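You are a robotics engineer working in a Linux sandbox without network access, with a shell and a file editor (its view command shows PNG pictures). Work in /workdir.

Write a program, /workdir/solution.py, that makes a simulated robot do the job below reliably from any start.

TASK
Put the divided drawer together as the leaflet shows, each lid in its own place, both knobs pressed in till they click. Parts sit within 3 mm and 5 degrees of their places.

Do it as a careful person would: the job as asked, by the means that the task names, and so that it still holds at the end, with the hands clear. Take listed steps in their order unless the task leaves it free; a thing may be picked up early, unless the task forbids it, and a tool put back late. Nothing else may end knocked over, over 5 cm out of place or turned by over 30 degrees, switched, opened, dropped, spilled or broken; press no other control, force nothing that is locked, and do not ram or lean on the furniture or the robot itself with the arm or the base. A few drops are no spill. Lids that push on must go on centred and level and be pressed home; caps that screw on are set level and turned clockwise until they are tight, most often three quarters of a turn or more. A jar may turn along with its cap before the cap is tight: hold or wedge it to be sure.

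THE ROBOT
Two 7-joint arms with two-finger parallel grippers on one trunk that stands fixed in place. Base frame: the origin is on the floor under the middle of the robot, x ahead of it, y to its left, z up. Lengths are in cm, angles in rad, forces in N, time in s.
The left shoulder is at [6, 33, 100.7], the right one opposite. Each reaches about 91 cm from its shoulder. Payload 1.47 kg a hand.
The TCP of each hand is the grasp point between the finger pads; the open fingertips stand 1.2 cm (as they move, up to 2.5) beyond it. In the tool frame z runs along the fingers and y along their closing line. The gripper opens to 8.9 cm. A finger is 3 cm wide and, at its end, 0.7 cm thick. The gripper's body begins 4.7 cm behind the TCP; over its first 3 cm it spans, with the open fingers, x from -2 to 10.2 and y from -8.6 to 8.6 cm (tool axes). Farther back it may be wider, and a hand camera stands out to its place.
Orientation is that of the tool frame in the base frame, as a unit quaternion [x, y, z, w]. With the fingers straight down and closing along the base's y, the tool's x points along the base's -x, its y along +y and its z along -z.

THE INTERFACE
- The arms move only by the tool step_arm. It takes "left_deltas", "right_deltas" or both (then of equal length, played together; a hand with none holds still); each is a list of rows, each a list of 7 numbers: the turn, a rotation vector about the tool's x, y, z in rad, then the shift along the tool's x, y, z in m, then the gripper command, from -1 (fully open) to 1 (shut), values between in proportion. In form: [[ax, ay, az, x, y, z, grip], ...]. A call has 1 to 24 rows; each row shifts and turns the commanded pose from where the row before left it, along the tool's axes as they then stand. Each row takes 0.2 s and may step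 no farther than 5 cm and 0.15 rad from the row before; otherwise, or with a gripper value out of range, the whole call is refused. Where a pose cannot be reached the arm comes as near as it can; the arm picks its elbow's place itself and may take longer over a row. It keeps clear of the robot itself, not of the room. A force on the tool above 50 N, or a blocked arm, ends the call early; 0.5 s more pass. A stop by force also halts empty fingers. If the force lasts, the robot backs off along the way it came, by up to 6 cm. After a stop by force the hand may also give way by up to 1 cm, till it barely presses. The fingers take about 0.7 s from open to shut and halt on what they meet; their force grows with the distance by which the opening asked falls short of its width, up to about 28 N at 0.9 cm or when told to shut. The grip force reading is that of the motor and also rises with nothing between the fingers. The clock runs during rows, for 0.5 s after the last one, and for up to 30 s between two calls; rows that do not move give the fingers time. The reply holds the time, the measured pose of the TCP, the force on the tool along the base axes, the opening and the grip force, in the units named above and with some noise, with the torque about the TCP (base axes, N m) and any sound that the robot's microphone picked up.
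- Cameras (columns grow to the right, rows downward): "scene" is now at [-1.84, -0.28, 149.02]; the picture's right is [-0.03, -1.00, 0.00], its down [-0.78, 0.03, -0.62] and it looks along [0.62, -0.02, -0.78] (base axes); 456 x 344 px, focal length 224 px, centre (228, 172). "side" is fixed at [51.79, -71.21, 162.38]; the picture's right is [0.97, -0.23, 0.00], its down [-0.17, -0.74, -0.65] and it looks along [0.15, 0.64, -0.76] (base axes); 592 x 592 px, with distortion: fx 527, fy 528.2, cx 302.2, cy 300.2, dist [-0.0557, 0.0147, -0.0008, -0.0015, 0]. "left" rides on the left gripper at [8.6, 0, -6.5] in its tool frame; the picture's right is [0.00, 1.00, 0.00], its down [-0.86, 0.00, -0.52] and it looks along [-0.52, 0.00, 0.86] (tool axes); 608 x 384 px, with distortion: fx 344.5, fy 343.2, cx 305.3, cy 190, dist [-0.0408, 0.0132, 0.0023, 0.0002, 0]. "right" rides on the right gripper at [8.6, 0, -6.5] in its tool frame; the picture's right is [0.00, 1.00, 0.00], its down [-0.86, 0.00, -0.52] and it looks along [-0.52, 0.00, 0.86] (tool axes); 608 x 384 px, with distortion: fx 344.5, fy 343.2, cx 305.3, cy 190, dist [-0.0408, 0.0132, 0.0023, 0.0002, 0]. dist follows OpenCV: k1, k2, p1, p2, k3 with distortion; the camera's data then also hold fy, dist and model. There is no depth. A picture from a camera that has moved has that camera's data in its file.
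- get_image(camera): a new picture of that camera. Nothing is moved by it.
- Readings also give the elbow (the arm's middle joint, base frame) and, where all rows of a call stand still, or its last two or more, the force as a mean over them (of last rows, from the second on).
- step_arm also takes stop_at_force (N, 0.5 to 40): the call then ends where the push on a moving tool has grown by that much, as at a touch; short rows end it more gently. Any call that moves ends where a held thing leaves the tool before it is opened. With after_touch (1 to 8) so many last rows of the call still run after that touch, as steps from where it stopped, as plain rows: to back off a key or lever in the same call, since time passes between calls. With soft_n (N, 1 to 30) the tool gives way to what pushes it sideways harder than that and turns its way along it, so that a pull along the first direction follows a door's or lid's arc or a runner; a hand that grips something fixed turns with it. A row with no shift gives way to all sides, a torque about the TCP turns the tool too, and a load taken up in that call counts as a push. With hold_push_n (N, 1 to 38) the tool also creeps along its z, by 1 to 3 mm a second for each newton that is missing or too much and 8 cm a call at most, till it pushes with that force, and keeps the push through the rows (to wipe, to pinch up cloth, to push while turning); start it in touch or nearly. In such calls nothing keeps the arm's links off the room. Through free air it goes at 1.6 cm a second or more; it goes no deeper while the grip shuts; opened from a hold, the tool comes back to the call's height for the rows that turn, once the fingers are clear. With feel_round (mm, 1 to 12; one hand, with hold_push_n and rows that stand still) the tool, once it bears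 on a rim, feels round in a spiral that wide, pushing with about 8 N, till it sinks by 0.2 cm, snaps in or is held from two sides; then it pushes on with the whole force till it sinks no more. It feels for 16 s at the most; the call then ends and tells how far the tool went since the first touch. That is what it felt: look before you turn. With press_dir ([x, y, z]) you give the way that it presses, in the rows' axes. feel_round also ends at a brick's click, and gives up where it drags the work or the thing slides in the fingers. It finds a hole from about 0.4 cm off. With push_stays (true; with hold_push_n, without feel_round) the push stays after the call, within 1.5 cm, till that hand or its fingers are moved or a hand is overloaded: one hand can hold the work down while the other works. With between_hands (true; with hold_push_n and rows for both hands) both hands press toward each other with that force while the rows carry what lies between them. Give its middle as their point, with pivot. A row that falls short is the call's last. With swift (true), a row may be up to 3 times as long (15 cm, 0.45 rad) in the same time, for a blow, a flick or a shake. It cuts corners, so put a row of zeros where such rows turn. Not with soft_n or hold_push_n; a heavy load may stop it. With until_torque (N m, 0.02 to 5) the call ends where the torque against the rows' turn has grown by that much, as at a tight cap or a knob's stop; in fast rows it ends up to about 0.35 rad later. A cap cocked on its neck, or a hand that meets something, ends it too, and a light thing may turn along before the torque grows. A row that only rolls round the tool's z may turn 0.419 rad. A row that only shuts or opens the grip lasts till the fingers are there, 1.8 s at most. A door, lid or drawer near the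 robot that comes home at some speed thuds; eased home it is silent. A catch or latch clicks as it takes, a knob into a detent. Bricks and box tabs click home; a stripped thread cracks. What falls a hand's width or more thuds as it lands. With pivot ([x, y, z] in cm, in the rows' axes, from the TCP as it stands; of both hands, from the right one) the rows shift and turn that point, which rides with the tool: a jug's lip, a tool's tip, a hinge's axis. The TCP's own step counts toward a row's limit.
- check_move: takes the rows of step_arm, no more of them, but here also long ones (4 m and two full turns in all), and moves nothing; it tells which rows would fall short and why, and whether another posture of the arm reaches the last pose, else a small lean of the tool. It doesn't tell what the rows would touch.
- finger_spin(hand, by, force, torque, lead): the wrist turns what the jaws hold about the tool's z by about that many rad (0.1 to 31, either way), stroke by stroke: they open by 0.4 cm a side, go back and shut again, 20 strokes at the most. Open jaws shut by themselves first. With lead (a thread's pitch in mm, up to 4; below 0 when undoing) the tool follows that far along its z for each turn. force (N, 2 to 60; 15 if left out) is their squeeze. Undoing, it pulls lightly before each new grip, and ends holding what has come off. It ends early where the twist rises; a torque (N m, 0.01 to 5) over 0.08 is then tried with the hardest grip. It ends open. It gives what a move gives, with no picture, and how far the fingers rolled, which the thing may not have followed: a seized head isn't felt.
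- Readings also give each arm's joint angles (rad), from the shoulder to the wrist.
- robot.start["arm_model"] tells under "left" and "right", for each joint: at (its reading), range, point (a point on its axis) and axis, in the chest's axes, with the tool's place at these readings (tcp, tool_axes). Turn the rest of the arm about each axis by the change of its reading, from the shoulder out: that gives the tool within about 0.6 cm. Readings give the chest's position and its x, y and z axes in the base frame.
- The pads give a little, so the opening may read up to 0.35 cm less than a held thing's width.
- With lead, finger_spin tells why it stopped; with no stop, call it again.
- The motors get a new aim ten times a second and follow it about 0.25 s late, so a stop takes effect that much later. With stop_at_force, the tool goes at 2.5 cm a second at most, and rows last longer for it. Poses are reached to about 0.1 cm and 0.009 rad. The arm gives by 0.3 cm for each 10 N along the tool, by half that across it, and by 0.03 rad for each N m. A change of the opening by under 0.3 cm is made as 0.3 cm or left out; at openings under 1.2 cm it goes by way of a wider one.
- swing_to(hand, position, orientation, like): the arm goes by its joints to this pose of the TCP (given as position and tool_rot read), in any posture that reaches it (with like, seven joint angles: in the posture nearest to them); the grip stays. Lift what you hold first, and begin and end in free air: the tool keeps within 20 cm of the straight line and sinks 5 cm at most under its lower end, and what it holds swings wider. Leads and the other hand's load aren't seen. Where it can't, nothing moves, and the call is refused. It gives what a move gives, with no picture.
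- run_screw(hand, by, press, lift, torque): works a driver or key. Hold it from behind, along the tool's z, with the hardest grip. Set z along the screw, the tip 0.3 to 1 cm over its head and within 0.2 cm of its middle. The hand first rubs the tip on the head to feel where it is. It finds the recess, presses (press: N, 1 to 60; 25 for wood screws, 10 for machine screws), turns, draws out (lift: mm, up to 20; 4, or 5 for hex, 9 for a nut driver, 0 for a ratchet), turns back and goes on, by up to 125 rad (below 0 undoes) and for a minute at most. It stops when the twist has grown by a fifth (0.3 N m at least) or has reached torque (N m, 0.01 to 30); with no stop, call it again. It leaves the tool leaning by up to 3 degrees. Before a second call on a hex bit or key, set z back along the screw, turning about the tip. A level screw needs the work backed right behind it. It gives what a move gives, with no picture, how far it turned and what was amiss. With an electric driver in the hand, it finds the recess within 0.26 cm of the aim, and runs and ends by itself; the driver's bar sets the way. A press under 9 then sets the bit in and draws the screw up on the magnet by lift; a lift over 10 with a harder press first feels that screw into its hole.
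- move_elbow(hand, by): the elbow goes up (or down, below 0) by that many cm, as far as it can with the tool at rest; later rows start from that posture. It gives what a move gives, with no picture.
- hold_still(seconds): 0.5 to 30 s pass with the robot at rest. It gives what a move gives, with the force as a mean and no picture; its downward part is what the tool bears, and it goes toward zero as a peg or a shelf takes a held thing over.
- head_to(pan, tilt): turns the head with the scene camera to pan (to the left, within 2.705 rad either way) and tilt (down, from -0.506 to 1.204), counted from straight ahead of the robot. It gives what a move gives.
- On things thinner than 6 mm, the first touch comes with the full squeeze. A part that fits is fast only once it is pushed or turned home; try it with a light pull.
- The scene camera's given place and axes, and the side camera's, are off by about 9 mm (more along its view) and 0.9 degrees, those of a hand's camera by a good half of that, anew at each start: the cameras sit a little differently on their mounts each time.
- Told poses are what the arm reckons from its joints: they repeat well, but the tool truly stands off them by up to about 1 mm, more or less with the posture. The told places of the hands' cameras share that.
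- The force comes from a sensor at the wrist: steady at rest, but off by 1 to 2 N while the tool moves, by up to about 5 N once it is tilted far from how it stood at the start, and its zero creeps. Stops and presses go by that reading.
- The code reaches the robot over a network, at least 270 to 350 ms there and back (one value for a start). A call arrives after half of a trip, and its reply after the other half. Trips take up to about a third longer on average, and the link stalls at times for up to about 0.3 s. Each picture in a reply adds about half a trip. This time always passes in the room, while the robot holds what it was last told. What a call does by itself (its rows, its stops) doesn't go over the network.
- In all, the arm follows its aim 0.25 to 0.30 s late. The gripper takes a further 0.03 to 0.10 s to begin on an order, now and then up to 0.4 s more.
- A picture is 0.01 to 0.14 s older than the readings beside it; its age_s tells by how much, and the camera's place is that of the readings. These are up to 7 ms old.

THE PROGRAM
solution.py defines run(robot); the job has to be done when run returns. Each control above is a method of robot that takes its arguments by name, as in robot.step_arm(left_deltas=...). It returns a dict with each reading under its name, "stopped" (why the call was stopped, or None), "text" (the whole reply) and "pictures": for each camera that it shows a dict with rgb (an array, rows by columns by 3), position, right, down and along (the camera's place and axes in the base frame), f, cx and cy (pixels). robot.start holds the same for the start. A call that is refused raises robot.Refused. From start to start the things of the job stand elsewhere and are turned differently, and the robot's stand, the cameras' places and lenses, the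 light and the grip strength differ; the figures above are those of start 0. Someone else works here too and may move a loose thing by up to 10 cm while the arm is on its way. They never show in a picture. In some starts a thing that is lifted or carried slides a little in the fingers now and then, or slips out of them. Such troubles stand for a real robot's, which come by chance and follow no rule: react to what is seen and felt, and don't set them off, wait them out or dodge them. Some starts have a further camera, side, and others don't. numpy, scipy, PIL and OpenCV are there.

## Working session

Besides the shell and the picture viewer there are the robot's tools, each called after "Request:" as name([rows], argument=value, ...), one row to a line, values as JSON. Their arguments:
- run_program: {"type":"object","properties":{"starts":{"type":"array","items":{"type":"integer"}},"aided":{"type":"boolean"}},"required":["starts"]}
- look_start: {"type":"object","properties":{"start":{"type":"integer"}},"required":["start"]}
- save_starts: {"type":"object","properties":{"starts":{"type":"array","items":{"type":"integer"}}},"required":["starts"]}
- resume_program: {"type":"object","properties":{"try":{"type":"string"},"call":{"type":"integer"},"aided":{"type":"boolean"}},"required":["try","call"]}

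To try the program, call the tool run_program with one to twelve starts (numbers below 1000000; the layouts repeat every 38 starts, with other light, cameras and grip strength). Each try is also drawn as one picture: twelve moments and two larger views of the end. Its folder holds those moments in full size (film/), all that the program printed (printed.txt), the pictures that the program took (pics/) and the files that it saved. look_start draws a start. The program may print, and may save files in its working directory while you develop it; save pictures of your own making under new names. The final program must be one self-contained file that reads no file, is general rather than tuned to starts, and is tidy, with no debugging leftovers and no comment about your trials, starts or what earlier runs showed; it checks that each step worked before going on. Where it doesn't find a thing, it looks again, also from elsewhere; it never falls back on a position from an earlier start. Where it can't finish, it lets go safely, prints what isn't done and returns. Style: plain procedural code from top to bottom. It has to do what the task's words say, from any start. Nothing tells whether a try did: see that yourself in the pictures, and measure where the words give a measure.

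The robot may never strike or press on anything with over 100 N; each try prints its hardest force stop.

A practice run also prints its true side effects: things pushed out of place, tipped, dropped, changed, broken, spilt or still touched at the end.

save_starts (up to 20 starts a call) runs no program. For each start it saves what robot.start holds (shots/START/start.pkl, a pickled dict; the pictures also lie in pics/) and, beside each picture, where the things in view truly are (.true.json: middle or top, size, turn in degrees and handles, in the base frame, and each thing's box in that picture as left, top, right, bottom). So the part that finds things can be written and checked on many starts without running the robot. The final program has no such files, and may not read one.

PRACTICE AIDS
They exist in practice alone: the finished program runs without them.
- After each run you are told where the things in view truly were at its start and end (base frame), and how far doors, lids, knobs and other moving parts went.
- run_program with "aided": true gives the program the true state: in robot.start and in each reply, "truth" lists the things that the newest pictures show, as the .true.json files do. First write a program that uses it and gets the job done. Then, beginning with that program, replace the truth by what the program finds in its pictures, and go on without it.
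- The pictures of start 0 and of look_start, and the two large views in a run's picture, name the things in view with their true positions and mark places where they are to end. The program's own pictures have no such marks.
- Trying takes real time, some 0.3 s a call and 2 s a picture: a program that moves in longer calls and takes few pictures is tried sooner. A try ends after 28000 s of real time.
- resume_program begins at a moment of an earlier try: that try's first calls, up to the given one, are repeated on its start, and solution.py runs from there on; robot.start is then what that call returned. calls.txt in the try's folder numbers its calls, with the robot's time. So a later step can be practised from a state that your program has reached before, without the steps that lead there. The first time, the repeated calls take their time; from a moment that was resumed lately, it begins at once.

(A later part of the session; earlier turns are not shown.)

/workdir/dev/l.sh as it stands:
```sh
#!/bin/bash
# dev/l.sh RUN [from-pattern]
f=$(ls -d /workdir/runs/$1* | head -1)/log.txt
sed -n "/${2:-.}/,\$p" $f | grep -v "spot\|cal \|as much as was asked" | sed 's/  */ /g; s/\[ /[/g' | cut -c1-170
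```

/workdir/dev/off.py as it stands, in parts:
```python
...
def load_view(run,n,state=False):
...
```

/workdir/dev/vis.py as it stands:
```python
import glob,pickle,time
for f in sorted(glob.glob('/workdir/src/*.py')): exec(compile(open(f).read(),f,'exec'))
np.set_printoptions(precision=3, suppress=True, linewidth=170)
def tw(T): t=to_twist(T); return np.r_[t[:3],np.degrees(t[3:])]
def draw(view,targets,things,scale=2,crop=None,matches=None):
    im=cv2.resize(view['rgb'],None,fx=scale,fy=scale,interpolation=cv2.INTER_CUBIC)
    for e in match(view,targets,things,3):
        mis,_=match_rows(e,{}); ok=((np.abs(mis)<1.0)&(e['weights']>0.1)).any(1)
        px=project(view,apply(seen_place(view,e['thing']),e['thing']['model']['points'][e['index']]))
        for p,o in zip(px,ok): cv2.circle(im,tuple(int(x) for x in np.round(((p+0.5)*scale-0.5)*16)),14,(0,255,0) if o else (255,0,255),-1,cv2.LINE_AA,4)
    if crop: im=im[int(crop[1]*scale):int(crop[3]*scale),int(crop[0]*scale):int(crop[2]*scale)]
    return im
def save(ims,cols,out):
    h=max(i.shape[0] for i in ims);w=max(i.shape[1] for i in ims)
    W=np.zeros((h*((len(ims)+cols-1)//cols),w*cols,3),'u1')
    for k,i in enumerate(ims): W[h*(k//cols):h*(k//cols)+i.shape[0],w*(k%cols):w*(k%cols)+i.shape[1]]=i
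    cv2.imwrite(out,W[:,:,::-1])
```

View /workdir/v/a.png

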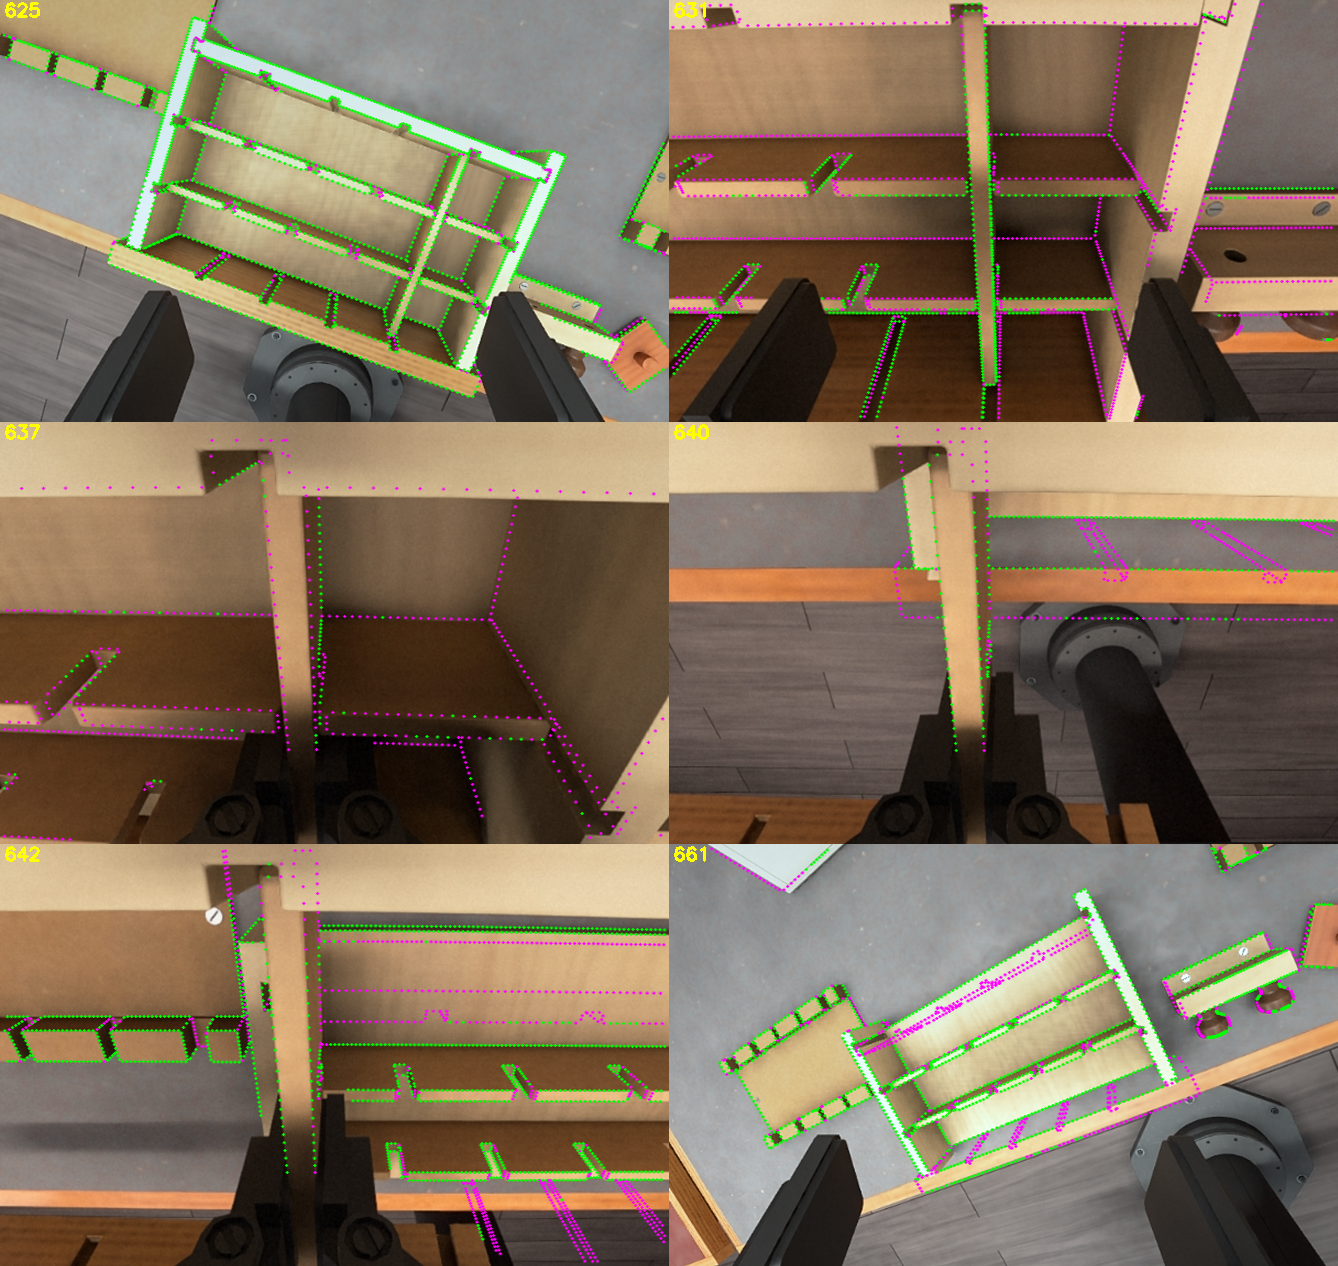

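```bash
cd /workdir && dev/l.sh 024_start92 "PUT back" | awk '/PUT long/{exit} {print}' | cut -c1-150 | head -60; dev/l.sh 024_start92 | grep "inspect" | cut -c1-120
```

```text
[167] PUT back left 0.661 [-0. -0. 5.189 0. 180. 0. ] [7.5 0. 1. 0. 0. 90. ]
[172] take back left [-0.028 -0.028 0.015 0.121 -0.028 -0.118] 0.939 0.821 196
[177] gripped 1.08 27.6 [-0.3 0.07 0.46]
[178] first 0.71 [0.01 -0.01 0.019 0.001 -0.1 -0.007]
[181] in hand 0.78 0.78 0.034
[183] in hand 0.78 0.78 0.027
[183] sight 0.887 [-0.226 -0.151 -0.064 -0.009 0.093 -0.122] held [0.003 -0. -0.008 -0.001 -0.008 0.003] 0.921
[185] in hand 0.77 0.77 0.053
[185] over [-0.059 0.088 6.78 0.323 0.034 0.331]
[191] step [-0.058 0.018 5.99 0.323 0.034 0.25 ] [0.08 0. 2.05 -4. 0. 7. ]
[192] step [-0.068 0.008 5.99 0.323 0.034 0.25 ] [-0.94 0.34 4.87 7. 2. 0. ]
[192] bears 1.415
[193] step [-0.076 -0.03 5.97 0.242 0.115 0.25 ] [-1.19 0.36 6.32 2. 3. -3. ]
[193] bears 0.294
[195] step [-0.016 -0.01 5.59 0.241 0.439 0.088] [-0.24 0.67 2.86 -26. -1. -3. ]
[195] bears -9.021
[196] step [-0.053 0.038 5.58 0.323 0.196 0.007] [-0.08 0.48 1.7 -17. 2. -4. ]
[196] bears -9.995
[198] step [-0.081 -0.015 5.46 0.404 0.277 0.007] [-0.46 0.2 2.35 -27. 2. 0. ]
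[198] bears -11.503
[201] step [-0.048 -0.047 5.08 0.161 0.358 0.007] [-0.39 0.75 1.33 -19. 1. -1. ]
[201] bears -14.259
[202] step [-0.038 0.003 5.089 0.161 0.034 -0.236] [-0.06 0.44 0.99 -14. 1. -4. ]
[204] step [-0.048 -0.007 5.049 0.161 0.034 -0.236] [-0.1 0.79 0.83 -19. -3. -3. ]
[204] bears -18.993
[235] step [-0.058 -0.017 4.9 0.161 0.358 0.007] [-0.1 1.52 1.47 -26. 5. 0. ]
[235] bears -17.678
[238] step [-0.068 -0.052 4.87 0.323 0.034 0.007] [-0.23 0.55 1.44 -17. 4. -1. ]
[238] bears -11.835
[241] step [-0.101 -0.025 4.63 0.404 0.277 0.007] [-0.09 0.59 -1.01 -21. -1. -2. ]
[241] bears -21.028
[248] step [-0.068 -0.047 4.299 0.161 0.034 0.088] [-0.31 0.79 0.74 -18. 0. 0. ]
[248] bears -18.021
[251] step [-0.056 -0.015 0.799 0.081 -0.534 0.169] [-0.31 -1.55 2.75 25. -2. 2. ]
[251] bears 9.031
[253] step [-0.028 0.008 0.669 0.323 -0.29 0.088] [-0.21 -1.03 2.36 27. -4. -1. ]
[253] bears 11.434
[255] step [-0.058 0.023 0.489 0.161 -0.29 0.007] [-0.12 -0.96 2.19 22. -4. -2. ]
[260] inspect back [0.29 0.02 -0.16] [0.28 0.4 0.12] 0.927 289 0.849 [63.313 20.223 -0.943]
[260] CHECKPOINT s2 cpu 44.925 robot time 576.6
[260] PUT front left 1.307 [0. 0. 6.2 180. 0. 0. ] [-8.95 0. 0. 0. 0. -90. ]
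[265] take front left [0.01 -0.039 -0.002 -0.66 0.102 -0.136] 0.945 0.884 183
[270] gripped 1.79 27.9 [-0.74 0.99 0.91]
[271] first 0.901 [-0.004 -0.017 0.007 0.003 0.075 -0.103]
[274] in hand 0.92 0.92 -0.013
[276] in hand 0.92 0.93 -0.016
[276] sight 0.834 [0.168 -0.011 0.02 0.353 0.167 0.026] held [0. -0.023 0.015 0.004 -0.01 -0.02 ] 0.857
[278] in hand 0.94 0.94 -0.012
[279] over [-0.03 -0.009 6.532 0.247 0.055 -0.262]
[295] step [-0.079 0.052 0.942 0.247 0.055 -0.262] [-1.32 0.38 6.57 24. 2. 11. ]
[295] bears -3.774
[296] step [-0.086 0.07 0.942 0.41 0.216 -0.181] [-0.53 0.35 6.85 27. -3. 5. ]
[296] bears -4.043
[297] step [-0.077 0.019 0.932 0.41 0.216 -0.181] [-1.07 0.64 7.37 -11. 1. -1. ]
[297] bears 1.392
[298] step [-0.068 0.031 0.922 0.328 0.136 -0.019] [-1.14 0.72 7.63 5. 2. -2. ]
[298] bears -0.757
[299] step [-0.119 0.04 0.902 0.409 0.054 -0.181] [-0.86 1.6 7.72 2. -4. -12. ]
[299] bears -0.41
[300] step [-0.111 0.011 0.892 0.328 -0.026 -0.181] [-0.41 1.03 6.08 -5. -5. -9. ]
[143] inspect left side [-0.09 0.09 -0.06] [-0.09 -0.02 0.04] 0.791 249 0.849 [63.362 20.492 -0.23 ]
[167] inspect right side [0.02 0.01 0.02] [0.02 0.04 0.08] 0.851 289 0.819 [63.591 20.755 -0.103]
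[260] inspect back [0.29 0.02 -0.16] [0.28 0.4 0.12] 0.927 289 0.849 [63.313 20.223 -0.943]
[312] inspect front [0.09 -0.32 0.02] [0.09 -0.21 -0.05] 0.838 290 0.84 [64.037 20.395 0.53 ]
[351] inspect long divider 1 [0.1 -0.14 -0.06] [0.1 0.03 -0.17] 0.829 170 0.834 [64.043 20.32 0.443]
[391] inspect long divider 2 [0.17 -0.1 0.02] [0.17 -0.01 -0.21] 0.836 177 0.852 [64.011 20.524 0.483]
[600] inspect short divider 1 [0.39 -0.1 -0.07] [0.39 0.07 -0.28] 0.89 82 0.813 [64.293 20.543 0.719]
[602] inspect short divider 1 [0.05 -0.08 0.06] [0.05 0.13 -0.05] 0.93 201 0.789 [64.342 20.579 0.705]
[657] inspect short divider 1 [-0.19 0.07 -0.24] [-0.19 0.08 -0.12] 1.0 81 0.878 [63.988 20.534 0.959]
[706] inspect short divider 2 [0.16 -0.02 -0.07] [0.16 0.15 -0.13] 0.905 105 0.821 [64.276 20.533 0.996]
[756] inspect short divider 2 [-0.09 0.03 -0.06] [-0.09 0.05 -0.06] 0.888 107 0.876 [64.012 20.573 0.921]
[805] inspect short divider 3 [-0.07 0.02 -0.14] [-0.07 0.08 -0.23] 0.943 87 0.832 [64.2 20.608 1.216]
[856] inspect short divider 4 [0.1 0.03 0.06] [0.1 0.12 -0.01] 0.956 91 0.832 [64.207 20.595 1.313]
[881] inspect maple lid [-0.06 -0.01 -0.01] [-0.06 -0.03 -0. ] 1.0 56 0.848 [64.215 20.564 1.248]
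[906] inspect walnut lid [-0.11 -0.09 -0. ] [-0.11 -0.08 0. ] 0.893 56 0.819 [64.235 20.598 1.105]
[931] inspect cherry lid [0.18 -0.12 -0. ] [0.18 -0.12 -0. ] 0.838 80 0.866 [64.019 20.56 0.926]
[959] inspect right knob [-0.17 -0.01 0. ] [-0.17 -0.01 0. ] 0.85 20 0.877 [64.165 20.58 0.323]
[999] inspect left knob [-0.19 -0.03 0. ] [-0.19 -0.01 0. ] 0.696 23 0.861 [64.856 20.603 1.079]
```

```bash
cd /workdir && python3 -c "
exec(open('/workdir/dev/off.py').read())
ims=[]
for run,n in (('024_start92',260),('024_start92',391)):
    v=load_view(run,n,True); ims.append(cv2.resize(v['rgb'],None,fx=2,fy=2,interpolation=cv2.INTER_CUBIC)[60:660])
save(ims,1,'/workdir/v/a.png')
"; dev/l.sh 024_start76 "PUT right side" | awk '/PUT long/{exit} {print}' | cut -c1-150 | head -70
```

```text
[193] PUT right side right 1.241 [0.583 0. 6.181 179.562 -0. 12.556] [-0.55 -13.25 0. 0. 0. 0. ]
[198] take right side right [-0.008 0.012 0.038 -0.151 -0.044 -0.015] 0.965 0.929 485
[203] gripped 1.08 24.5 [0.16 -0.41 -0.06]
[204] first 0.823 [0.068 0.025 0.002 -0.062 0.019 0.062]
[207] in hand 0.79 0.79 0.002
[207] sight 0.902 [-0.307 0.215 -0.028 0.113 -0.03 0.233] held [0.065 0.029 0.001 -0.037 -0. 0.021] 0.861
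[210] in hand 0.78 0.78 -0.005
[211] on table [0.144 0.793 -0.07 0.034 0.024 0.111] [0. 0. 0.1 1. -13. 0. ]
[212] slid [0.077 -0.167 -0.059 0.157 -0.09 0.004] [0.05 0.26 -0.5 0. -8. 1. ]
[217] inspect right side [-0.1 0.07 -0.04] [-0.11 0.16 0.03] 0.792 288 0.834 [63.168 10.719 0.384]
[217] CHECKPOINT s1 cpu 51.808 robot time 533.2
[217] PUT back left 0.589 [-0. -0. 5.189 0. 180. 0. ] [7.5 0. 1. 0. 0. 90. ]
[222] take back left [-0.04 0.012 0.019 0.216 0.011 -0.18 ] 0.945 0.779 183
[227] gripped 1.08 23.8 [0.04 0.51 -0.03]
[228] first 0.831 [0.032 0.058 -0.022 -0.006 -0.045 0.081]
[231] in hand 0.99 0.99 -0.026
[233] in hand 0.25 0.87 0.568
[233] SLID back [0.002 -0.027 -0.568 0.003 -0.075 -0.043]
[235] in hand 0.96 0.97 0.024
[237] in hand 0.87 0.87 -0.017
[237] sight 0.873 [0.19 -0.393 -0.058 0.037 0.044 -0.265] held [0.006 0.025 -0.005 -0.001 -0.006 0.01 ] 0.907
[239] in hand 0.92 0.92 0.011
[239] over [-0.022 -0.049 6.771 0.243 -0.223 0.068]
[245] step [-0.013 -0.057 5.95 0.162 0.182 0.231] [0.24 -0.17 1.79 -22. -11. 7. ]
[245] bears -12.297
[247] step [-0.049 -0.077 5.82 0.161 0.344 -0.256] [-1.01 0.35 2.66 -27. -4. -2. ]
[247] bears -10.182
[249] step [-0.034 -0.085 5.6 0.08 0.101 -0.093] [-0.77 0.47 3.02 -27. -5. -4. ]
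[249] bears -8.982
[251] step [-0.051 -0.099 5.481 0.242 0.263 -0.094] [-0.31 0.36 1.87 -19. -8. -5. ]
[251] bears -10.199
[257] step [0.031 0.001 0.411 0.242 -0.547 -0.094] [-0.07 -0.72 2.36 29. -3. 0. ]
[257] bears 12.246
[258] step [-0.03 -0.001 0.361 0.323 -0.142 -0.337] [-0.15 -0.65 1.86 18. -9. 1. ]
[258] bears 9.619
[260] step [0.021 0.011 0.251 0.242 -0.547 -0.418] [-0.04 -0.79 1.98 23. -2. 0. ]
[265] inspect back [0.2 0.11 -0.05] [0.2 0.04 -0.06] 0.957 278 0.862 [63.349 10.138 -0.264]
[265] CHECKPOINT s2 cpu 53.204 robot time 642.1
[265] PUT front left 0.543 [0. 0. 6.2 180. 0. 0. ] [-8.95 0. 0. 0. 0. -90. ]
[270] take front left [-0.028 0.013 -0.011 0.076 0.132 -0.196] 0.961 0.895 178
[275] gripped 1.8 24.1 [-0.51 -0.04 0.56]
[276] first 0.77 [0.008 -0.02 -0.015 0.011 0.064 -0.029]
[279] in hand 0.89 0.89 -0.003
[281] in hand 0.87 0.92 -0.013
[281] sight 0.827 [0.029 0.209 -0.067 0.116 0.214 0.195] held [0.001 -0.021 0.001 0.02 -0.007 0.01 ] 0.824
[283] in hand 0.94 0.95 -0.014
[284] over [-0.03 0.02 6.576 0.02 -0.261 0.059]
[298] step [0.015 0.109 0.966 0.101 0.144 0.06 ] [0.32 -0.67 3.24 28. -10. -6. ]
[298] bears -8.597
[299] step [-0.017 0.027 0.976 0.264 -0.018 -0.264] [0.94 -0.36 5.38 -29. -5. -11. ]
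[299] bears 5.387
[300] step [-0.018 0.021 0.966 0.021 -0.099 -0.265] [-0.61 0.34 4.4 20. -2. -2. ]
[300] bears -4.558
[307] step [0.003 0.07 -0.034 0.102 -0.018 -0.265] [0.23 0.01 1.84 -30. 4. -17. ]
[312] inspect front [-0.04 -0.22 0.04] [-0.04 -0.24 0.01] 0.849 251 0.859 [63.827 10.305 -0.264]
[312] CHECKPOINT s3 cpu 54.427 robot time 740.5
```

View /workdir/v/a.png

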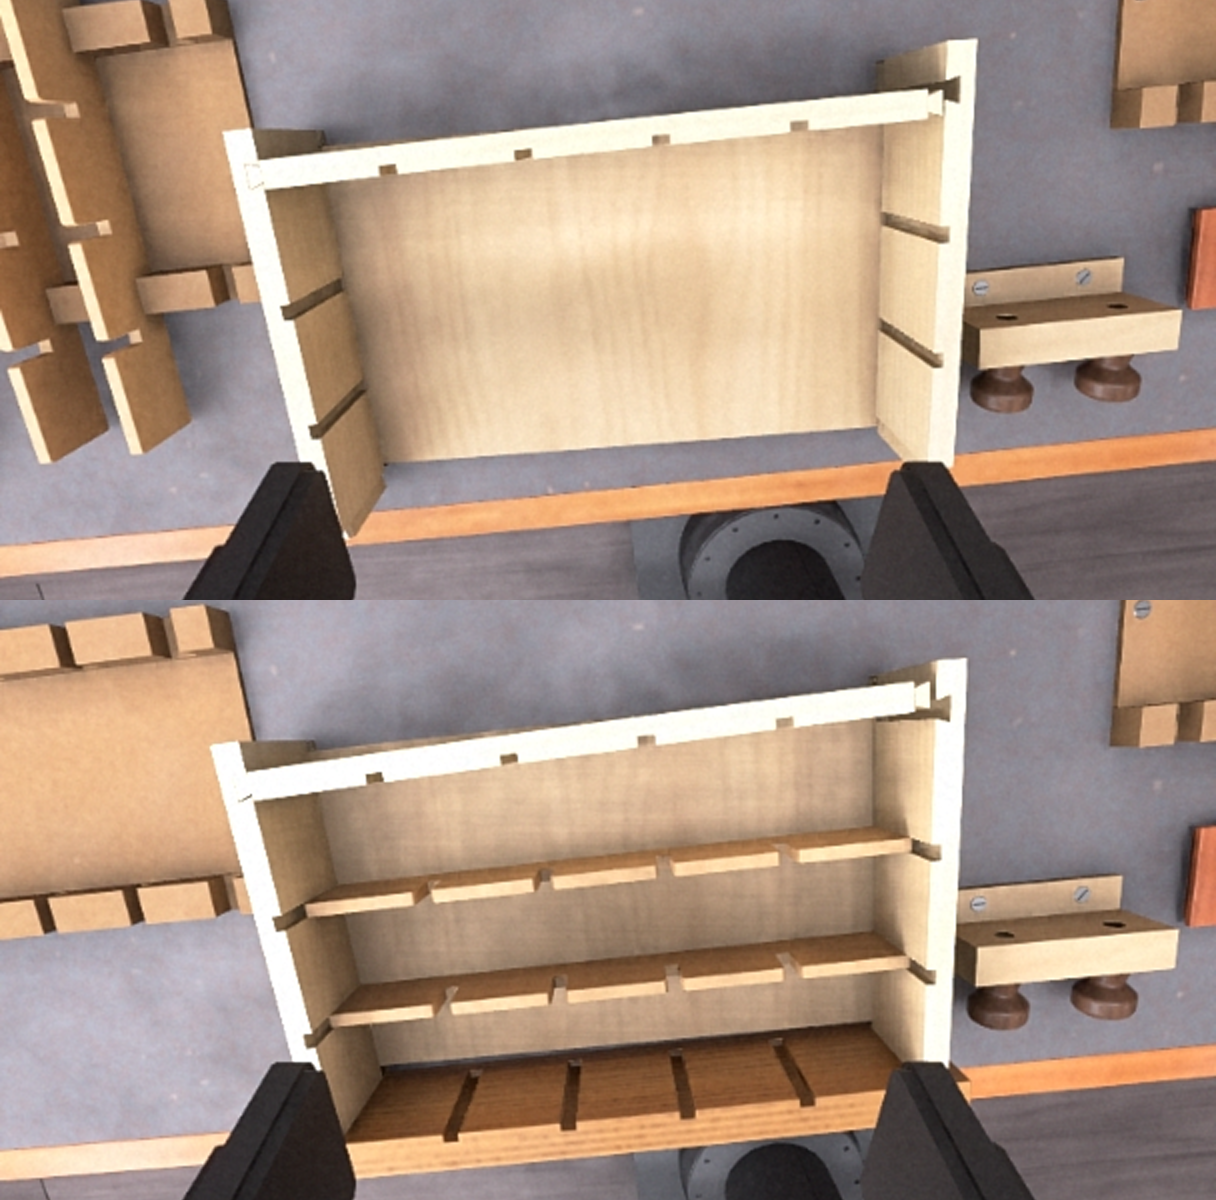

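```bash
cd /workdir && for r in 023_start38 023_start50 023_start54 024_start106 024_start110 024_start81 024_start84 024_start85 024_start89 024_start96 024_start98; do echo == $r; dev/l.sh $r "inspect left side" | awk '/PUT front/{exit} {print}' | grep "inspect\|step\|over\|slid\|PUT back" | cut -c1-110 ; done; head -c 900 shots/20/pics/000_left.true.json 2>/dev/null || ls shots/20 shots/20/pics
```

```text
== 023_start38
[165] inspect left side [0.17 0.176 0.067] 0.842 247 0.899 [63.555 10.023 74.061 -0.07 0.018 0.06 ]
[187] slid [-0.102 -0.155 -0.085 0.419 -0.109 0.123] [0.17 0.28 0.25 0. -9. 0. ]
[192] inspect right side [0.285 0.237 0.177] 0.735 279 0.79 [63.504 10.155 74.093 -0.035 -0.094 0.125]
[192] PUT back left 0.59 [-0. -0. 5.189 0. 180. 0. ] [7.5 0. 1. 0. 0. 90. ]
[211] over [0.039 -0.045 6.305 -0.077 0.034 0.09 ]
[216] step [0.005 -0.085 5.675 -0.079 0.196 -0.072] [-0.21 0.4 3.24 -32. 4. -5. ]
[217] step [-0.033 -0.018 5.605 -0. 0.277 -0.235] [-0.52 0.2 2.62 -25. 2. -3. ]
[218] step [-0.033 -0.053 5.615 -0.162 -0.047 -0.233] [-0.5 0.3 2.02 -18. -2. -3. ]
[220] step [0.005 -0.13 5.495 0.087 0.196 0.25 ] [-0.26 0.65 3.36 -35. -2. -1. ]
[221] step [-0.056 -0.08 5.415 0.083 -0.128 -0.074] [0.32 0.07 0.66 -21. 4. -1. ]
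[226] step [-0.004 -0.067 0.425 0.007 -0.371 0.251] [0.58 -1.22 2.78 28. 5. 1. ]
[227] step [0.019 -0.041 0.435 0.082 -0.29 -0.236] [-0.05 -0.84 1.72 20. -2. -1. ]
[228] step [0.028 -0. 0.405 0.086 -0.29 0.088] [0.14 -0.68 1.66 21. -1. -4. ]
[230] step [0.039 -0.08 0.335 0.086 -0.29 0.088] [0.31 -1.06 2.34 30. 1. 1. ]
[231] step [-0.004 -0.033 0.235 0.165 -0.371 -0.075] [-0.05 -1. 1.17 17. -2. 1. ]
[236] inspect back [0.049 0.103 0.272] 0.946 335 0.839 [63.415 10.134 74.028 -0.101 -0.082 -0.517]
[238] inspect back [0.075 0.094 0.097] 0.914 595 0.855 [63.359 10.282 73.985 -0.075 -0.001 -0.464]
== 023_start50
[143] inspect left side [0.176 0.154 0.056] 0.84 275 0.886 [38.281 10.843 74.066 -0.053 0.018 -0.788]
[161] slid [0.043 -0.153 -0.058 0.224 0.047 -0.281] [-0.12 0.36 0.65 -4. 5. -1. ]
[166] inspect right side [0.213 0.39 0.044] 0.813 267 0.846 [38.335 10.728 74.079 -0.184 -0.079 -0.481]
[168] inspect right side [0.192 0.381 0.056] 0.872 446 0.883 [38.337 10.771 74.099 -0.071 -0.082 -0.55 ]
[170] inspect right side [0.177 0.366 0.091] 0.873 741 0.885 [38.314 10.712 74.112 -0.137 -0.114 -0.525]
[193] slid [-0.029 0.004 -0.034 0.215 0.191 -0.043] [-0.31 0.46 0.65 -5. -2. -2. ]
[198] inspect right side [0.23 0.184 0.046] 0.822 270 0.832 [38.326 11.067 74.094 -0.206 -0.056 -0.546]
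[198] PUT back left 0.516 [-0. -0. 5.189 0. 180. 0. ] [7.5 0. 1. 0. 0. 90. ]
[227] over [-0.024 0.052 6.29 0.261 -0.259 0.217]
[229] step [-0.026 0.045 6. 0.181 -0.34 0.217] [-0.17 0.05 1.43 31. 2. 5. ]
[239] step [-0.023 0.002 0.01 0.262 -0.259 0.298] [-1.77 0.94 5.35 5. 2. 4. ]
[244] inspect back [0.037 0.206 0.163] 0.938 276 0.848 [38.201 11.091 73.963 -0.146 -0.068 -0.672]
== 023_start54
[165] inspect left side [0.083 0.11 0.133] 0.812 239 0.854 [64.592 20.036 74.096 0.336 -0.027 0.838]
[185] slid [0.081 -0.174 0.001 0.279 0.081 0.153] [-0.23 0.96 0.33 -9. -5. -1. ]
[190] inspect right side [0.052 0.15 0.042] 0.857 287 0.876 [64.729 20.33 74.08 -0.157 -0.164 0.695]
[190] PUT back left 0.652 [-0. -0. 5.189 0. 180. 0. ] [7.5 0. 1. 0. 0. 90. ]
[207] over [0.065 -0.009 6.378 -0.243 -0.168 -0.264]
[210] step [0.028 0.009 5.978 -0.162 -0.087 -0.264] [-0.03 0.25 1.34 14. 6. 10. ]
[211] step [0.01 -0.018 5.978 -0.242 -0.005 -0.264] [-1.37 0.53 4.45 -8. 6. 1. ]
[212] step [0.057 -0.001 5.798 -0.164 -0.411 -0.264] [0.22 0.09 1.88 19. -2. -4. ]
[213] step [0.062 -0.031 5.758 -0.163 -0.249 -0.102] [0.06 0.29 1.48 17. 0. -1. ]
[220] step [0.022 -0.071 0.138 -0.16 0.075 -0.102] [-0.61 0.54 1.54 -25. 0. 1. ]
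[225] inspect back [0.109 0.114 0.192] 0.927 331 0.835 [64.608 20.23 74.011 -0.16 -0.134 0.77 ]
== 024_start106
[188] inspect left side [-0.14 0.07 -0.03] [-0.14 0.03 0.03] 0.843 293 0.874 [58.466 0.169 0.944]
[207] slid [-0.058 -0.178 -0.14 0.349 -0.128 -0.175] [-0.75 0.35 -0.14 -4. -21. -1. ]
[212] inspect right side [-0.15 0.04 -0.04] [-0.15 0.12 0.05] 0.82 305 0.842 [58.45 0.532 0.872]
[212] PUT back left 0.508 [-0. -0. 5.189 0. 180. 0. ] [7.5 0. 1. 0. 0. 90. ]
[230] over [0.019 0.013 6.762 0.322 0.072 0.158]
[236] step [0.053 0.018 5.881 0.158 -0.413 -0.004] [0.15 -0.38 2.62 31. -1. -3. ]
[237] step [-0.004 0.056 5.831 0.241 -0.008 0.158] [0.13 0.04 1.46 20. -2. -2. ]
[239] step [0.041 0.061 5.741 0.078 -0.17 -0.004] [0.16 -0.39 2.17 26. -4. 0. ]
[241] step [0.045 0.001 5.581 0.077 -0.332 -0.086] [0.18 -0.13 2.38 27. -1. -1. ]
[248] step [-0.023 -0.024 0.152 0.243 0.639 -0.086] [0.75 1.2 3.14 -30. -5. 3. ]
[253] inspect back [0.03 0.08 -0.18] [0.03 -0.06 0.18] 0.902 296 0.84 [58.442 0.45 0.58 ]
== 024_start110
[101] inspect left side [-0.1 0.13 -0.11] [-0.1 0.05 -0.01] 0.796 245 0.856 [59.203 19.976 -0.096]
[120] slid [0.036 -0.149 -0.035 0.08 0.115 -0.106] [0.09 -0.16 -1.3 1. 5. 1. ]
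[125] inspect right side [-0.12 -0.01 -0.08] [-0.12 0.02 -0.02] 0.822 292 0.848 [59.214 20.37 0.159]
[125] PUT back left 0.652 [-0. -0. 5.189 0. 180. 0. ] [7.5 0. 1. 0. 0. 90. ]
[143] over [-0.017 -0.025 6.851 -0.09 0.047 -0.146]
[149] step [0.002 -0.065 5.931 -0.089 -0.277 -0.146] [-0.13 -0.3 2.08 27. 7. 0. ]
[160] step [0.013 -0.065 -0.019 -0.091 0.047 0.178] [-0.37 0.11 3.15 -23. 3. -2. ]
[165] inspect back [0. -0. 0.25] [0. 0.02 -0.14] 0.896 298 0.792 [59.166 20.195 -0.024]
== 024_start81
[387] inspect left side [-0.16 0.12 -0.04] [-0.16 0.23 0.07] 0.852 298 0.883 [63.46 15.351 0.378]
[406] slid [0.097 -0.111 -0.034 -0.026 -0.031 -0.08 ] [0.52 0.44 -0.1 3. 2. 1. ]
[411] inspect right side [0.04 -0.04 -0.03] [0.04 -0. -0.01] 0.84 288 0.877 [63.454 15.585 0.032]
[411] PUT back left 0.624 [-0. -0. 5.189 0. 180. 0. ] [7.5 0. 1. 0. 0. 90. ]
[429] over [0.07 -0.001 6.803 0.008 -0.233 0.004]
[445] step [-0.02 -0.036 -0.038 -0.153 0.092 0.004] [0.04 0.43 1.62 -18. 2. -1. ]
[450] inspect back [-0.01 -0.03 0.15] [-0.01 0.01 -0.04] 0.951 324 0.864 [63.422 15.466 0.087]
== 024_start84
[226] inspect left side [-0.11 0.21 -0.05] [-0.11 0.1 0.05] 0.824 296 0.873 [58.612 0.578 -0.6 ]
[245] slid [-0.007 -0.093 -0.013 0.096 0.188 0.15 ] [-0.87 -0.21 -0.55 8. -16. 1. ]
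[250] inspect right side [-0.06 0.01 -0.08] [-0.06 0.01 -0.04] 0.834 253 0.854 [58.573 0.539 -0.505]
[250] PUT back left 0.52 [-0. -0. 5.189 0. 180. 0. ] [7.5 0. 1. 0. 0. 90. ]
[270] over [0.034 -0.046 6.85 -0.08 -0.209 -0.028]
[276] step [-0.008 -0.077 5.949 -0.082 0.116 -0.028] [-0.01 0.31 1.57 -29. 3. -3. ]
[277] step [0.054 -0.053 5.879 -0.242 -0.21 -0.351] [0.21 0.26 1.08 15. 0. -2. ]
[278] step [0.108 -0.04 5.82 -0.322 -0.453 -0.513] [0.35 0.31 2.08 30. -1. -3. ]
[279] step [0.038 -0.059 5.799 -0.405 -0.049 -0.107] [0.64 0.27 1.71 18. 1. -5. ]
[288] step [-0.052 -0.125 0.039 -0.164 0.358 -0.027] [-0.24 0.45 1.27 -15. 1. 0. ]
[289] step [-0.078 -0.156 -0. -0.166 0.52 -0.108] [-0.82 1.38 3.19 -32. 3. -2. ]
[294] inspect back [-0.02 0.02 -0.21] [-0.02 -0.05 0.19] 0.957 327 0.872 [58.629 0.707 -0.794]
== 024_start85
[156] inspect left side [-0.19 0.12 -0.02] [-0.19 0.03 0.05] 0.741 259 0.822 [53.846 4.836 2.713]
[175] slid [0.007 -0.145 -0.022 -0.038 -0.032 -0.011] [-0.48 0.07 -0.19 0. -11. -2. ]
[180] inspect right side [0.05 0.01 0.01] [0.05 0.03 0.07] 0.816 266 0.798 [53.724 5.109 2.645]
[180] PUT back left 0.505 [-0. -0. 5.189 0. 180. 0. ] [7.5 0. 1. 0. 0. 90. ]
[198] over [0.008 -0.113 6.759 -0.008 0.04 -0.104]
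[204] step [-0.065 -0.127 5.989 -0.09 -0.039 -0.104] [-0.29 0.48 3.55 1. -2. -5. ]
[205] step [-0.097 -0.139 5.889 0.004 0.526 -0.266] [-0.32 0.35 2.53 -30. 5. -7. ]
[217] step [-0.069 -0.149 -0.011 -0.011 -0.122 -0.104] [-0.75 0.3 4.24 23. -1. 4. ]
[222] inspect back [-0.03 -0.03 -0.06] [-0.03 0.02 -0.09] 0.925 280 0.841 [53.822 4.985 2.469]
== 024_start89
[134] inspect left side [-0.13 0.02 -0.04] [-0.13 0.16 0.06] 0.841 290 0.879 [59.193 10.451 1.059]
[153] slid [0.015 -0.221 -0.04 0.269 0.099 -0.054] [0.16 -0.54 -0.01 10. 5. -1. ]
[158] inspect right side [-0.22 -0.01 -0.06] [-0.22 0.07 0.07] 0.781 256 0.845 [59.16 10.893 1.51 ]
[158] PUT back left 0.575 [-0. -0. 5.189 0. 180. 0. ] [7.5 0. 1. 0. 0. 90. ]
[176] over [0.011 -0.057 6.793 -0.006 -0.252 -0.07 ]
[183] step [0.058 -0.06 5.763 0.071 -0.657 -0.152] [-0.3 -0.43 2.11 25. -4. -1. ]
[184] step [-0.014 -0.057 5.743 -0.008 -0.414 -0.232] [0.46 -0.01 1.95 30. -1. 2. ]
[185] step [0.042 -0.018 5.723 -0.006 -0.252 -0.07 ] [0.11 -0.03 1.25 20. -1. 1. ]
[194] step [-0.069 -0.087 0.002 -0.001 0.396 -0.232] [-0.45 1.26 3.25 -37. -2. 0. ]
[199] inspect back [0.02 0.14 -0.14] [0.01 -0.16 0.22] 0.957 278 0.853 [59.13 10.866 1.184]
== 024_start96
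[157] inspect left side [-0.16 0.17 -0.03] [-0.16 0.11 0.01] 0.831 255 0.875 [39.238 10.268 0.51 ]
[176] slid [0.048 -0.129 -0.063 -0.1 0.006 0.255] [-0.43 0.02 -0.19 -1. -9. 0. ]
[181] inspect right side [-0.03 0. -0.04] [-0.03 0.09 0.06] 0.827 289 0.861 [39.317 10.624 0.462]
[181] PUT back left 0.506 [-0. -0. 5.189 0. 180. 0. ] [7.5 0. 1. 0. 0. 90. ]
[199] over [0.059 0.032 6.846 0.029 -0.195 0.026]
[206] step [0.109 -0.033 5.817 -0.135 -0.843 0.026] [-0.13 -0.6 2.97 30. -1. 5. ]
[207] step [0.051 0.009 5.746 0.109 -0.438 -0.217] [-0.01 0.03 1.51 17. 0. 0. ]
[208] step [0.069 0.026 5.736 0.191 -0.196 -0.137] [0.27 -0.32 1.31 20. -1. 4. ]
[210] step [0.059 0.002 5.556 0.028 -0.519 0.107] [-0.05 -0.33 1.78 23. 1. 1. ]
[211] step [0.059 -0.019 5.566 0.028 -0.195 -0.298] [0.63 -0.09 1.66 20. 1. 4. ]
[212] step [0.074 0.012 5.506 0.028 -0.357 0.026] [-0.11 0.07 1.01 17. -3. 2. ]
[218] step [-0.041 -0.008 0.305 0.03 0.453 -0.136] [-0.66 0.86 2.79 -30. 0. -3. ]
[219] step [-0.003 -0.006 0.275 -0.051 0.372 -0.136] [-0.21 -0.66 1.78 -23. -2. -1. ]
[224] inspect back [0.04 0.05 -0.03] [0.04 -0.11 0.02] 0.95 262 0.857 [39.121 10.585 0.37 ]
== 024_start98
[155] inspect left side [-0.16 0.06 -0.05] [-0.16 0.02 -0.02] 0.799 244 0.854 [58.338 9.844 0.331]
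[174] slid [-0.021 -0.115 -0.039 0.081 0.059 -0.051] [-0.3 -0.08 -0.09 2. -6. 0. ]
[179] inspect right side [-0.14 0.03 0.1 ] [-0.14 0.09 0.11] 0.789 266 0.783 [58.033 9.875 0.324]
[179] PUT back left 0.572 [-0. -0. 5.189 0. 180. 0. ] [7.5 0. 1. 0. 0. 90. ]
[197] over [0.046 0.044 6.859 0.162 0.034 0.089]
[203] step [0.061 0.079 5.939 -0. -0.128 0.089] [-0.07 -0.04 0.86 14. -4. -1. ]
[204] step [0.05 0.039 5.839 -0. -0.452 0.089] [0.08 -0.47 2.57 36. -4. 3. ]
[205] step [0.117 0.072 5.789 -0.081 -0.533 -0.073] [0.63 -0.27 1.73 24. 4. 2. ]
[206] step [0.078 0.062 5.789 -0.081 -0.209 0.251] [0.28 -0.16 1.24 20. -1. 0. ]
[215] step [0.009 0.026 0.069 0.08 0.115 0.251] [-0.43 0.4 1.6 -23. -2. -1. ]
[220] inspect back [0.05 -0. -0.17] [0.05 -0.04 -0.03] 0.947 282 0.833 [58.314 10.06 0.239]
{"time_s": 0.0, "things": [{"name": "drawer bottom", "centre": [41.6, 9.8, 74.5], "size": [26.3, 16.1, 1.0], "yaw": 96.0, "tilt": 0, "foot_top_z": [74.0, 75.0], "box": [76, -6, 390, 155]}, {"name": "left drawer side", "centre": [47.7, 28.5, 78.1], "size": [1.1, 18.2, 7.0], "yaw": -90.0, "tilt": 0, "foot_top_z": [74.6, 81.6], "box": [413, 27, 494, 235]}, {"name": "right drawer side", "centre": [50.7, -16.5, 78.1], "size": [1.1, 18.2, 7.0], "yaw": -90.0, "tilt": 0, "foot_top_z": [74.6, 81.6], "box": [-3, 113, 49, 261]}, {"name": "drawer back", "centre": [47.0, 42.0, 77.6], "size": [26.4, 1.1, 6.0], "yaw": 0.0, "tilt": 0, "foot_top_z": [74.6, 80.6], "box": [517, -4, 614, 253]}, {"name": "oak drawer front", "centre": [47.0, 47.0, 78.1], "size": [29.8, 7.0, 1.8], "yaw": 0.0, "tilt": 90, "foot_top_z": [74.6, 81.6], "box": [563, 138, 614, 270]}, {"name": "long divider", "centre": [47.0, 37.5, 7
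```

```bash
cd /workdir && dev/l.sh 024_start106 "inspect front" | awk '/PUT maple/{exit} {print}' | grep -v "in hand\|gripped\|CHECK\|bears" | cut -c1-120 | awk '/step/{n++; if(n%3!=1) next} {print}' | head -100
```

```text
[297] inspect front [0.01 -0.1 0. ] [0.01 -0.25 -0.02] 0.863 328 0.868 [58.457 0.52 0.838]
[297] PUT long divider 1 left 0.466 [0. 0. 3.167 180. 0. 0. ] [-3.15 0. 1. 0. 0. -90. ]
[303] take long divider 1 left [0.086 0.002 -0.003 -0.148 0.05 0.112] 0.867 0.724 181
[309] first 0.737 [-0.028 0.004 0.061 0.004 0.193 0.053]
[314] sight 0.869 [-0.109 -0.004 -0.07 -0.081 -0.016 -0.184] held [-0.045 0.018 0.035 0.011 0.009 -0.001] 0.673
[316] over [0.005 -0.016 6.767 -0.313 -0.102 0.082]
[332] step [0.006 0.014 0.038 -0.312 0.06 0.082] [-0.11 -0.14 2.13 25. 2. 2. ]
[337] inspect long divider 1 [-0.06 0.06 -0.09] [-0.06 -0.05 -0.16] 0.892 194 0.885 [58.426 0.546 0.803]
[337] PUT long divider 2 left 0.489 [0. 0. 3.167 180. 0. 0. ] [2.05 0. 1. 0. 0. -90. ]
[343] take long divider 2 left [0.089 0.002 0.027 0.028 0.004 0.078] 0.901 0.793 181
[349] first 0.833 [-0.008 0.005 0.1 0.003 0.224 0.058]
[354] sight 0.931 [0.031 0.011 -0.04 -0.008 0.028 0.012] held [-0.003 0.02 0.054 0.005 -0.015 0.005] 0.705
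[356] over [0.003 0.095 6.83 0.006 0.399 -0.045]
[377] inspect long divider 2 [0.01 0.15 -0.04] [0. -0.04 -0.16] 0.862 239 0.887 [58.479 0.569 0.74 ]
[377] PUT short divider 1 right 0.312 [0. 0. 3.167 180. 0. 0. ] [-0.55 7.8 1. 0. 0. 0. ]
[383] take short divider 1 right [-0.027 0.029 0.046 -0.006 0.039 -0.134] 1.0 1.0 144
[389] first 0.75 [0.006 -0.037 -0.048 0.003 0.114 0.02 ]
[394] sight 0.873 [-0.102 -0.068 0.078 -0.04 -0.018 0.028] held [0.011 -0.035 -0.018 0.001 0.021 0.002] 0.9
[396] over [-0.039 0.039 6.764 0.007 0.045 0.235]
[539] SETBACK the short divider 1 does not go down its grooves
[544] find drawer 0.764 [0.053 0.112 -0.052 -0.013 0.083 -0.065] 0.847
[550] sight 0.86 [-0.089 -0.04 0.108 -0.056 -0.103 0.047] held [-0.018 -0.001 -0.012 0. 0.015 -0.002] 0.908
[552] SLID short divider 1 [0.115 -0.007 -0.239 0. -0.11 0.031]
[554] over [0.022 0.031 6.783 0.006 -0.055 0.252]
[697] SETBACK the short divider 1 does not go down its grooves
[702] find drawer 0.797 [0.104 0.056 -0.042 -0.005 0.092 -0.079] 0.852
[708] sight 0.857 [-0.071 -0.038 0.103 -0.089 -0.107 0.059] held [-0.024 -0.003 0.026 -0. -0.015 0.002] 0.933
[710] over [0.001 0.004 6.808 -0.335 0.048 0.499]
[742] step [-0.023 -0.005 -0.192 -0.337 -0.066 0.385] [-1.63 -1.69 4.64 10. -12. -5. ]
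[747] inspect short divider 1 [0.12 -0.16 0.2 ] [0.12 0.05 0.26] 0.944 143 0.896 [58.43 0.584 0.876]
[747] PUT short divider 2 right 0.279 [0. 0. 3.167 180. 0. 0. ] [-0.55 2.6 1. 0. 0. 0. ]
[753] take short divider 2 right [-0.048 0.04 0.037 -0.007 0.032 -0.198] 1.0 1.0 144
[759] first 0.5 [-0.01 -0.033 -0.04 0.002 0.076 -0.017]
[764] sight 0.863 [-0.029 0.01 0.006 0.049 0.041 -0.019] held [-0.005 -0.035 -0.014 0.001 0.017 0.003] 0.875
[766] over [0.011 0.017 6.81 -0.23 -0.306 -0.203]
[797] inspect short divider 2 [0.06 -0.07 0.14] [0.06 0.06 0.04] 0.987 150 0.901 [58.423 0.617 0.935]
[797] PUT short divider 3 right 0.246 [0. 0. 3.167 180. 0. 0. ] [-0.55 -2.6 1. 0. 0. 0. ]
[803] take short divider 3 right [-0.063 0.039 0.038 -0.015 0.031 -0.169] 0.993 0.996 144
[809] first 0.5 [-0.003 -0.036 -0.036 0.002 0.087 -0.005]
[814] sight 0.873 [-0.026 -0.01 -0.013 -0.003 0.034 0.037] held [-0. -0.035 -0.014 0.001 0.017 0.006] 0.942
[816] over [0.004 0.042 6.844 0.348 -0.315 0.273]
[847] inspect short divider 3 [0.03 -0.06 0.14] [0.03 0.12 -0.01] 0.939 132 0.901 [58.416 0.614 1.017]
[847] PUT short divider 4 right 0.208 [0. 0. 3.167 180. 0. 0. ] [-0.55 -7.8 1. 0. 0. 0. ]
[853] take short divider 4 right [-0.08 0.036 0.044 -0.009 0.038 -0.154] 1.0 1.0 144
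[859] first 0.667 [-0.005 -0.037 -0.06 0.003 0.094 0.006]
[864] sight 0.862 [-0.015 0.007 0.016 0.11 0.049 -0.074] held [-0. -0.034 -0.019 0.001 0.021 0.002] 0.925
[866] over [-0.025 -0.024 6.872 0.338 -0.189 -0.08 ]
[892] step [0.073 0.014 0.072 0.341 0.04 -0.08 ] [-0.37 -0.58 3.89 -2. 23. 1. ]
[897] inspect short divider 4 [-0.02 -0.04 0.15] [-0.02 0.06 -0.02] 0.938 128 0.903 [58.407 0.599 0.99 ]
```

```bash
cd /workdir && sed -n '/^\[396\] *over/,+8p' runs/024_start106/log.txt | cut -c1-220; awk '$1>=396 && $1<=440' runs/024_start106/joints.txt | awk 'NR%3==1' | cut -c1-150; awk '$1>=530 && $1<=541' runs/024_start106/joints.txt | cut -c1-150
```

```text
[396]   over [-0.039  0.039  6.764  0.007  0.045  0.235]
[416] STOP step_arm stopped in row 9 (right hand): the force on the tool changed by as much as was asked; the commanded pose now lies on the row's line, as far along as t
[418] STOP step_arm stopped in row 3 (right hand): the force on the tool changed by as much as was asked; the commanded pose now lies on the row's line, as far along as t
[420] STOP step_arm stopped in row 3 (right hand): the force on the tool changed by as much as was asked; the commanded pose now lies on the row's line, as far along as t
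[422] STOP step_arm stopped in row 3 (right hand): the force on the tool changed by as much as was asked; the commanded pose now lies on the row's line, as far along as t
[424] STOP step_arm stopped in row 3 (right hand): the force on the tool changed by as much as was asked; the commanded pose now lies on the row's line, as far along as t
[426] STOP step_arm stopped in row 4 (right hand): the force on the tool changed by as much as was asked; the commanded pose now lies on the row's line, as far along as t
[428] STOP step_arm stopped in row 3 (right hand): the force on the tool changed by as much as was asked; the commanded pose now lies on the row's line, as far along as t
[430] STOP step_arm stopped in row 3 (right hand): the force on the tool changed by as much as was asked; the commanded pose now lies on the row's line, as far along as t
397 step_arm right [58.  8. 85.] [ 0.57  0.8   0.17  1.23 -0.13  1.13  0.71] [ 26. -19. 117.]
400 step_arm right [58.  8. 84.] [ 0.57  0.8   0.16  1.23 -0.13  1.12  0.72] [ 26. -19. 117.]
403 step_arm right [58.  8. 84.] [ 0.57  0.81  0.16  1.24 -0.13  1.11  0.72] [ 26. -19. 117.]
406 step_arm right [58.  8. 83.] [ 0.57  0.82  0.16  1.25 -0.13  1.09  0.72] [ 27. -19. 117.]
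409 step_arm right [58.  8. 83.] [ 0.57  0.82  0.16  1.25 -0.13  1.08  0.72] [ 27. -19. 117.]
412 step_arm right [58.  8. 82.] [ 0.57  0.83  0.16  1.25 -0.13  1.07  0.72] [ 27. -19. 117.]
415 step_arm right [58.  8. 82.] [ 0.57  0.83  0.16  1.26 -0.13  1.06  0.72] [ 27. -19. 117.]
418 step_arm right [58.  8. 80.] [ 0.57  0.85  0.16  1.27 -0.13  1.03  0.72] [ 27. -18. 116.]
421 step_arm right [58.  8. 80.] [ 0.57  0.85  0.16  1.27 -0.13  1.03  0.72] [ 27. -18. 116.]
424 step_arm right [58.  8. 80.] [ 0.57  0.86  0.16  1.27 -0.13  1.03  0.72] [ 27. -18. 116.]
427 step_arm right [58.  8. 80.] [ 0.57  0.85  0.16  1.27 -0.13  1.03  0.72] [ 27. -18. 116.]
430 step_arm right [58.  8. 80.] [ 0.57  0.86  0.15  1.27 -0.13  1.03  0.72] [ 27. -19. 116.]
433 step_arm right [58.  8. 80.] [ 0.57  0.85  0.15  1.27 -0.13  1.03  0.72] [ 27. -19. 116.]
436 step_arm right [58.  8. 80.] [ 0.57  0.86  0.15  1.26 -0.13  1.03  0.72] [ 27. -18. 116.]
439 step_arm right [58.  8. 80.] [ 0.57  0.85  0.15  1.27 -0.13  1.03  0.72] [ 27. -18. 116.]
530 step_arm right [58.  8. 80.] [ 0.58  0.86  0.14  1.26 -0.12  1.03  0.71] [ 27. -18. 116.]
531 step_arm right [58.  8. 80.] [ 0.58  0.85  0.14  1.27 -0.12  1.03  0.71] [ 27. -18. 116.]
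532 step_arm right [58.  8. 80.] [ 0.58  0.86  0.14  1.26 -0.12  1.03  0.71] [ 27. -18. 116.]
533 step_arm right [58.  8. 80.] [ 0.58  0.86  0.14  1.26 -0.12  1.03  0.71] [ 27. -18. 116.]
534 step_arm right [58.  8. 80.] [ 0.58  0.86  0.14  1.26 -0.12  1.03  0.71] [ 27. -18. 116.]
535 step_arm right [58.  8. 80.] [ 0.58  0.85  0.14  1.27 -0.12  1.03  0.71] [ 27. -18. 116.]
536 step_arm right [58.  8. 80.] [ 0.58  0.86  0.14  1.26 -0.12  1.03  0.71] [ 27. -18. 116.]
537 step_arm right [58.  8. 80.] [ 0.58  0.86  0.14  1.26 -0.12  1.03  0.71] [ 27. -18. 116.]
538 step_arm right [58.  8. 80.] [ 0.58  0.86  0.14  1.26 -0.12  1.03  0.71] [ 27. -18. 116.]
539 step_arm right [58.  8. 80.] [ 0.58  0.85  0.14  1.27 -0.12  1.03  0.71] [ 27. -18. 116.]
540 step_arm right [58.  8. 86.] [ 0.58  0.79  0.14  1.22 -0.1   1.15  0.7 ] [ 26. -19. 118.]
541 step_arm right [ 32. -43. 106.] [ 0.09 -0.73 -0.3   2.36 -0.2   1.49 -0.13] [-10. -36. 126.]
```

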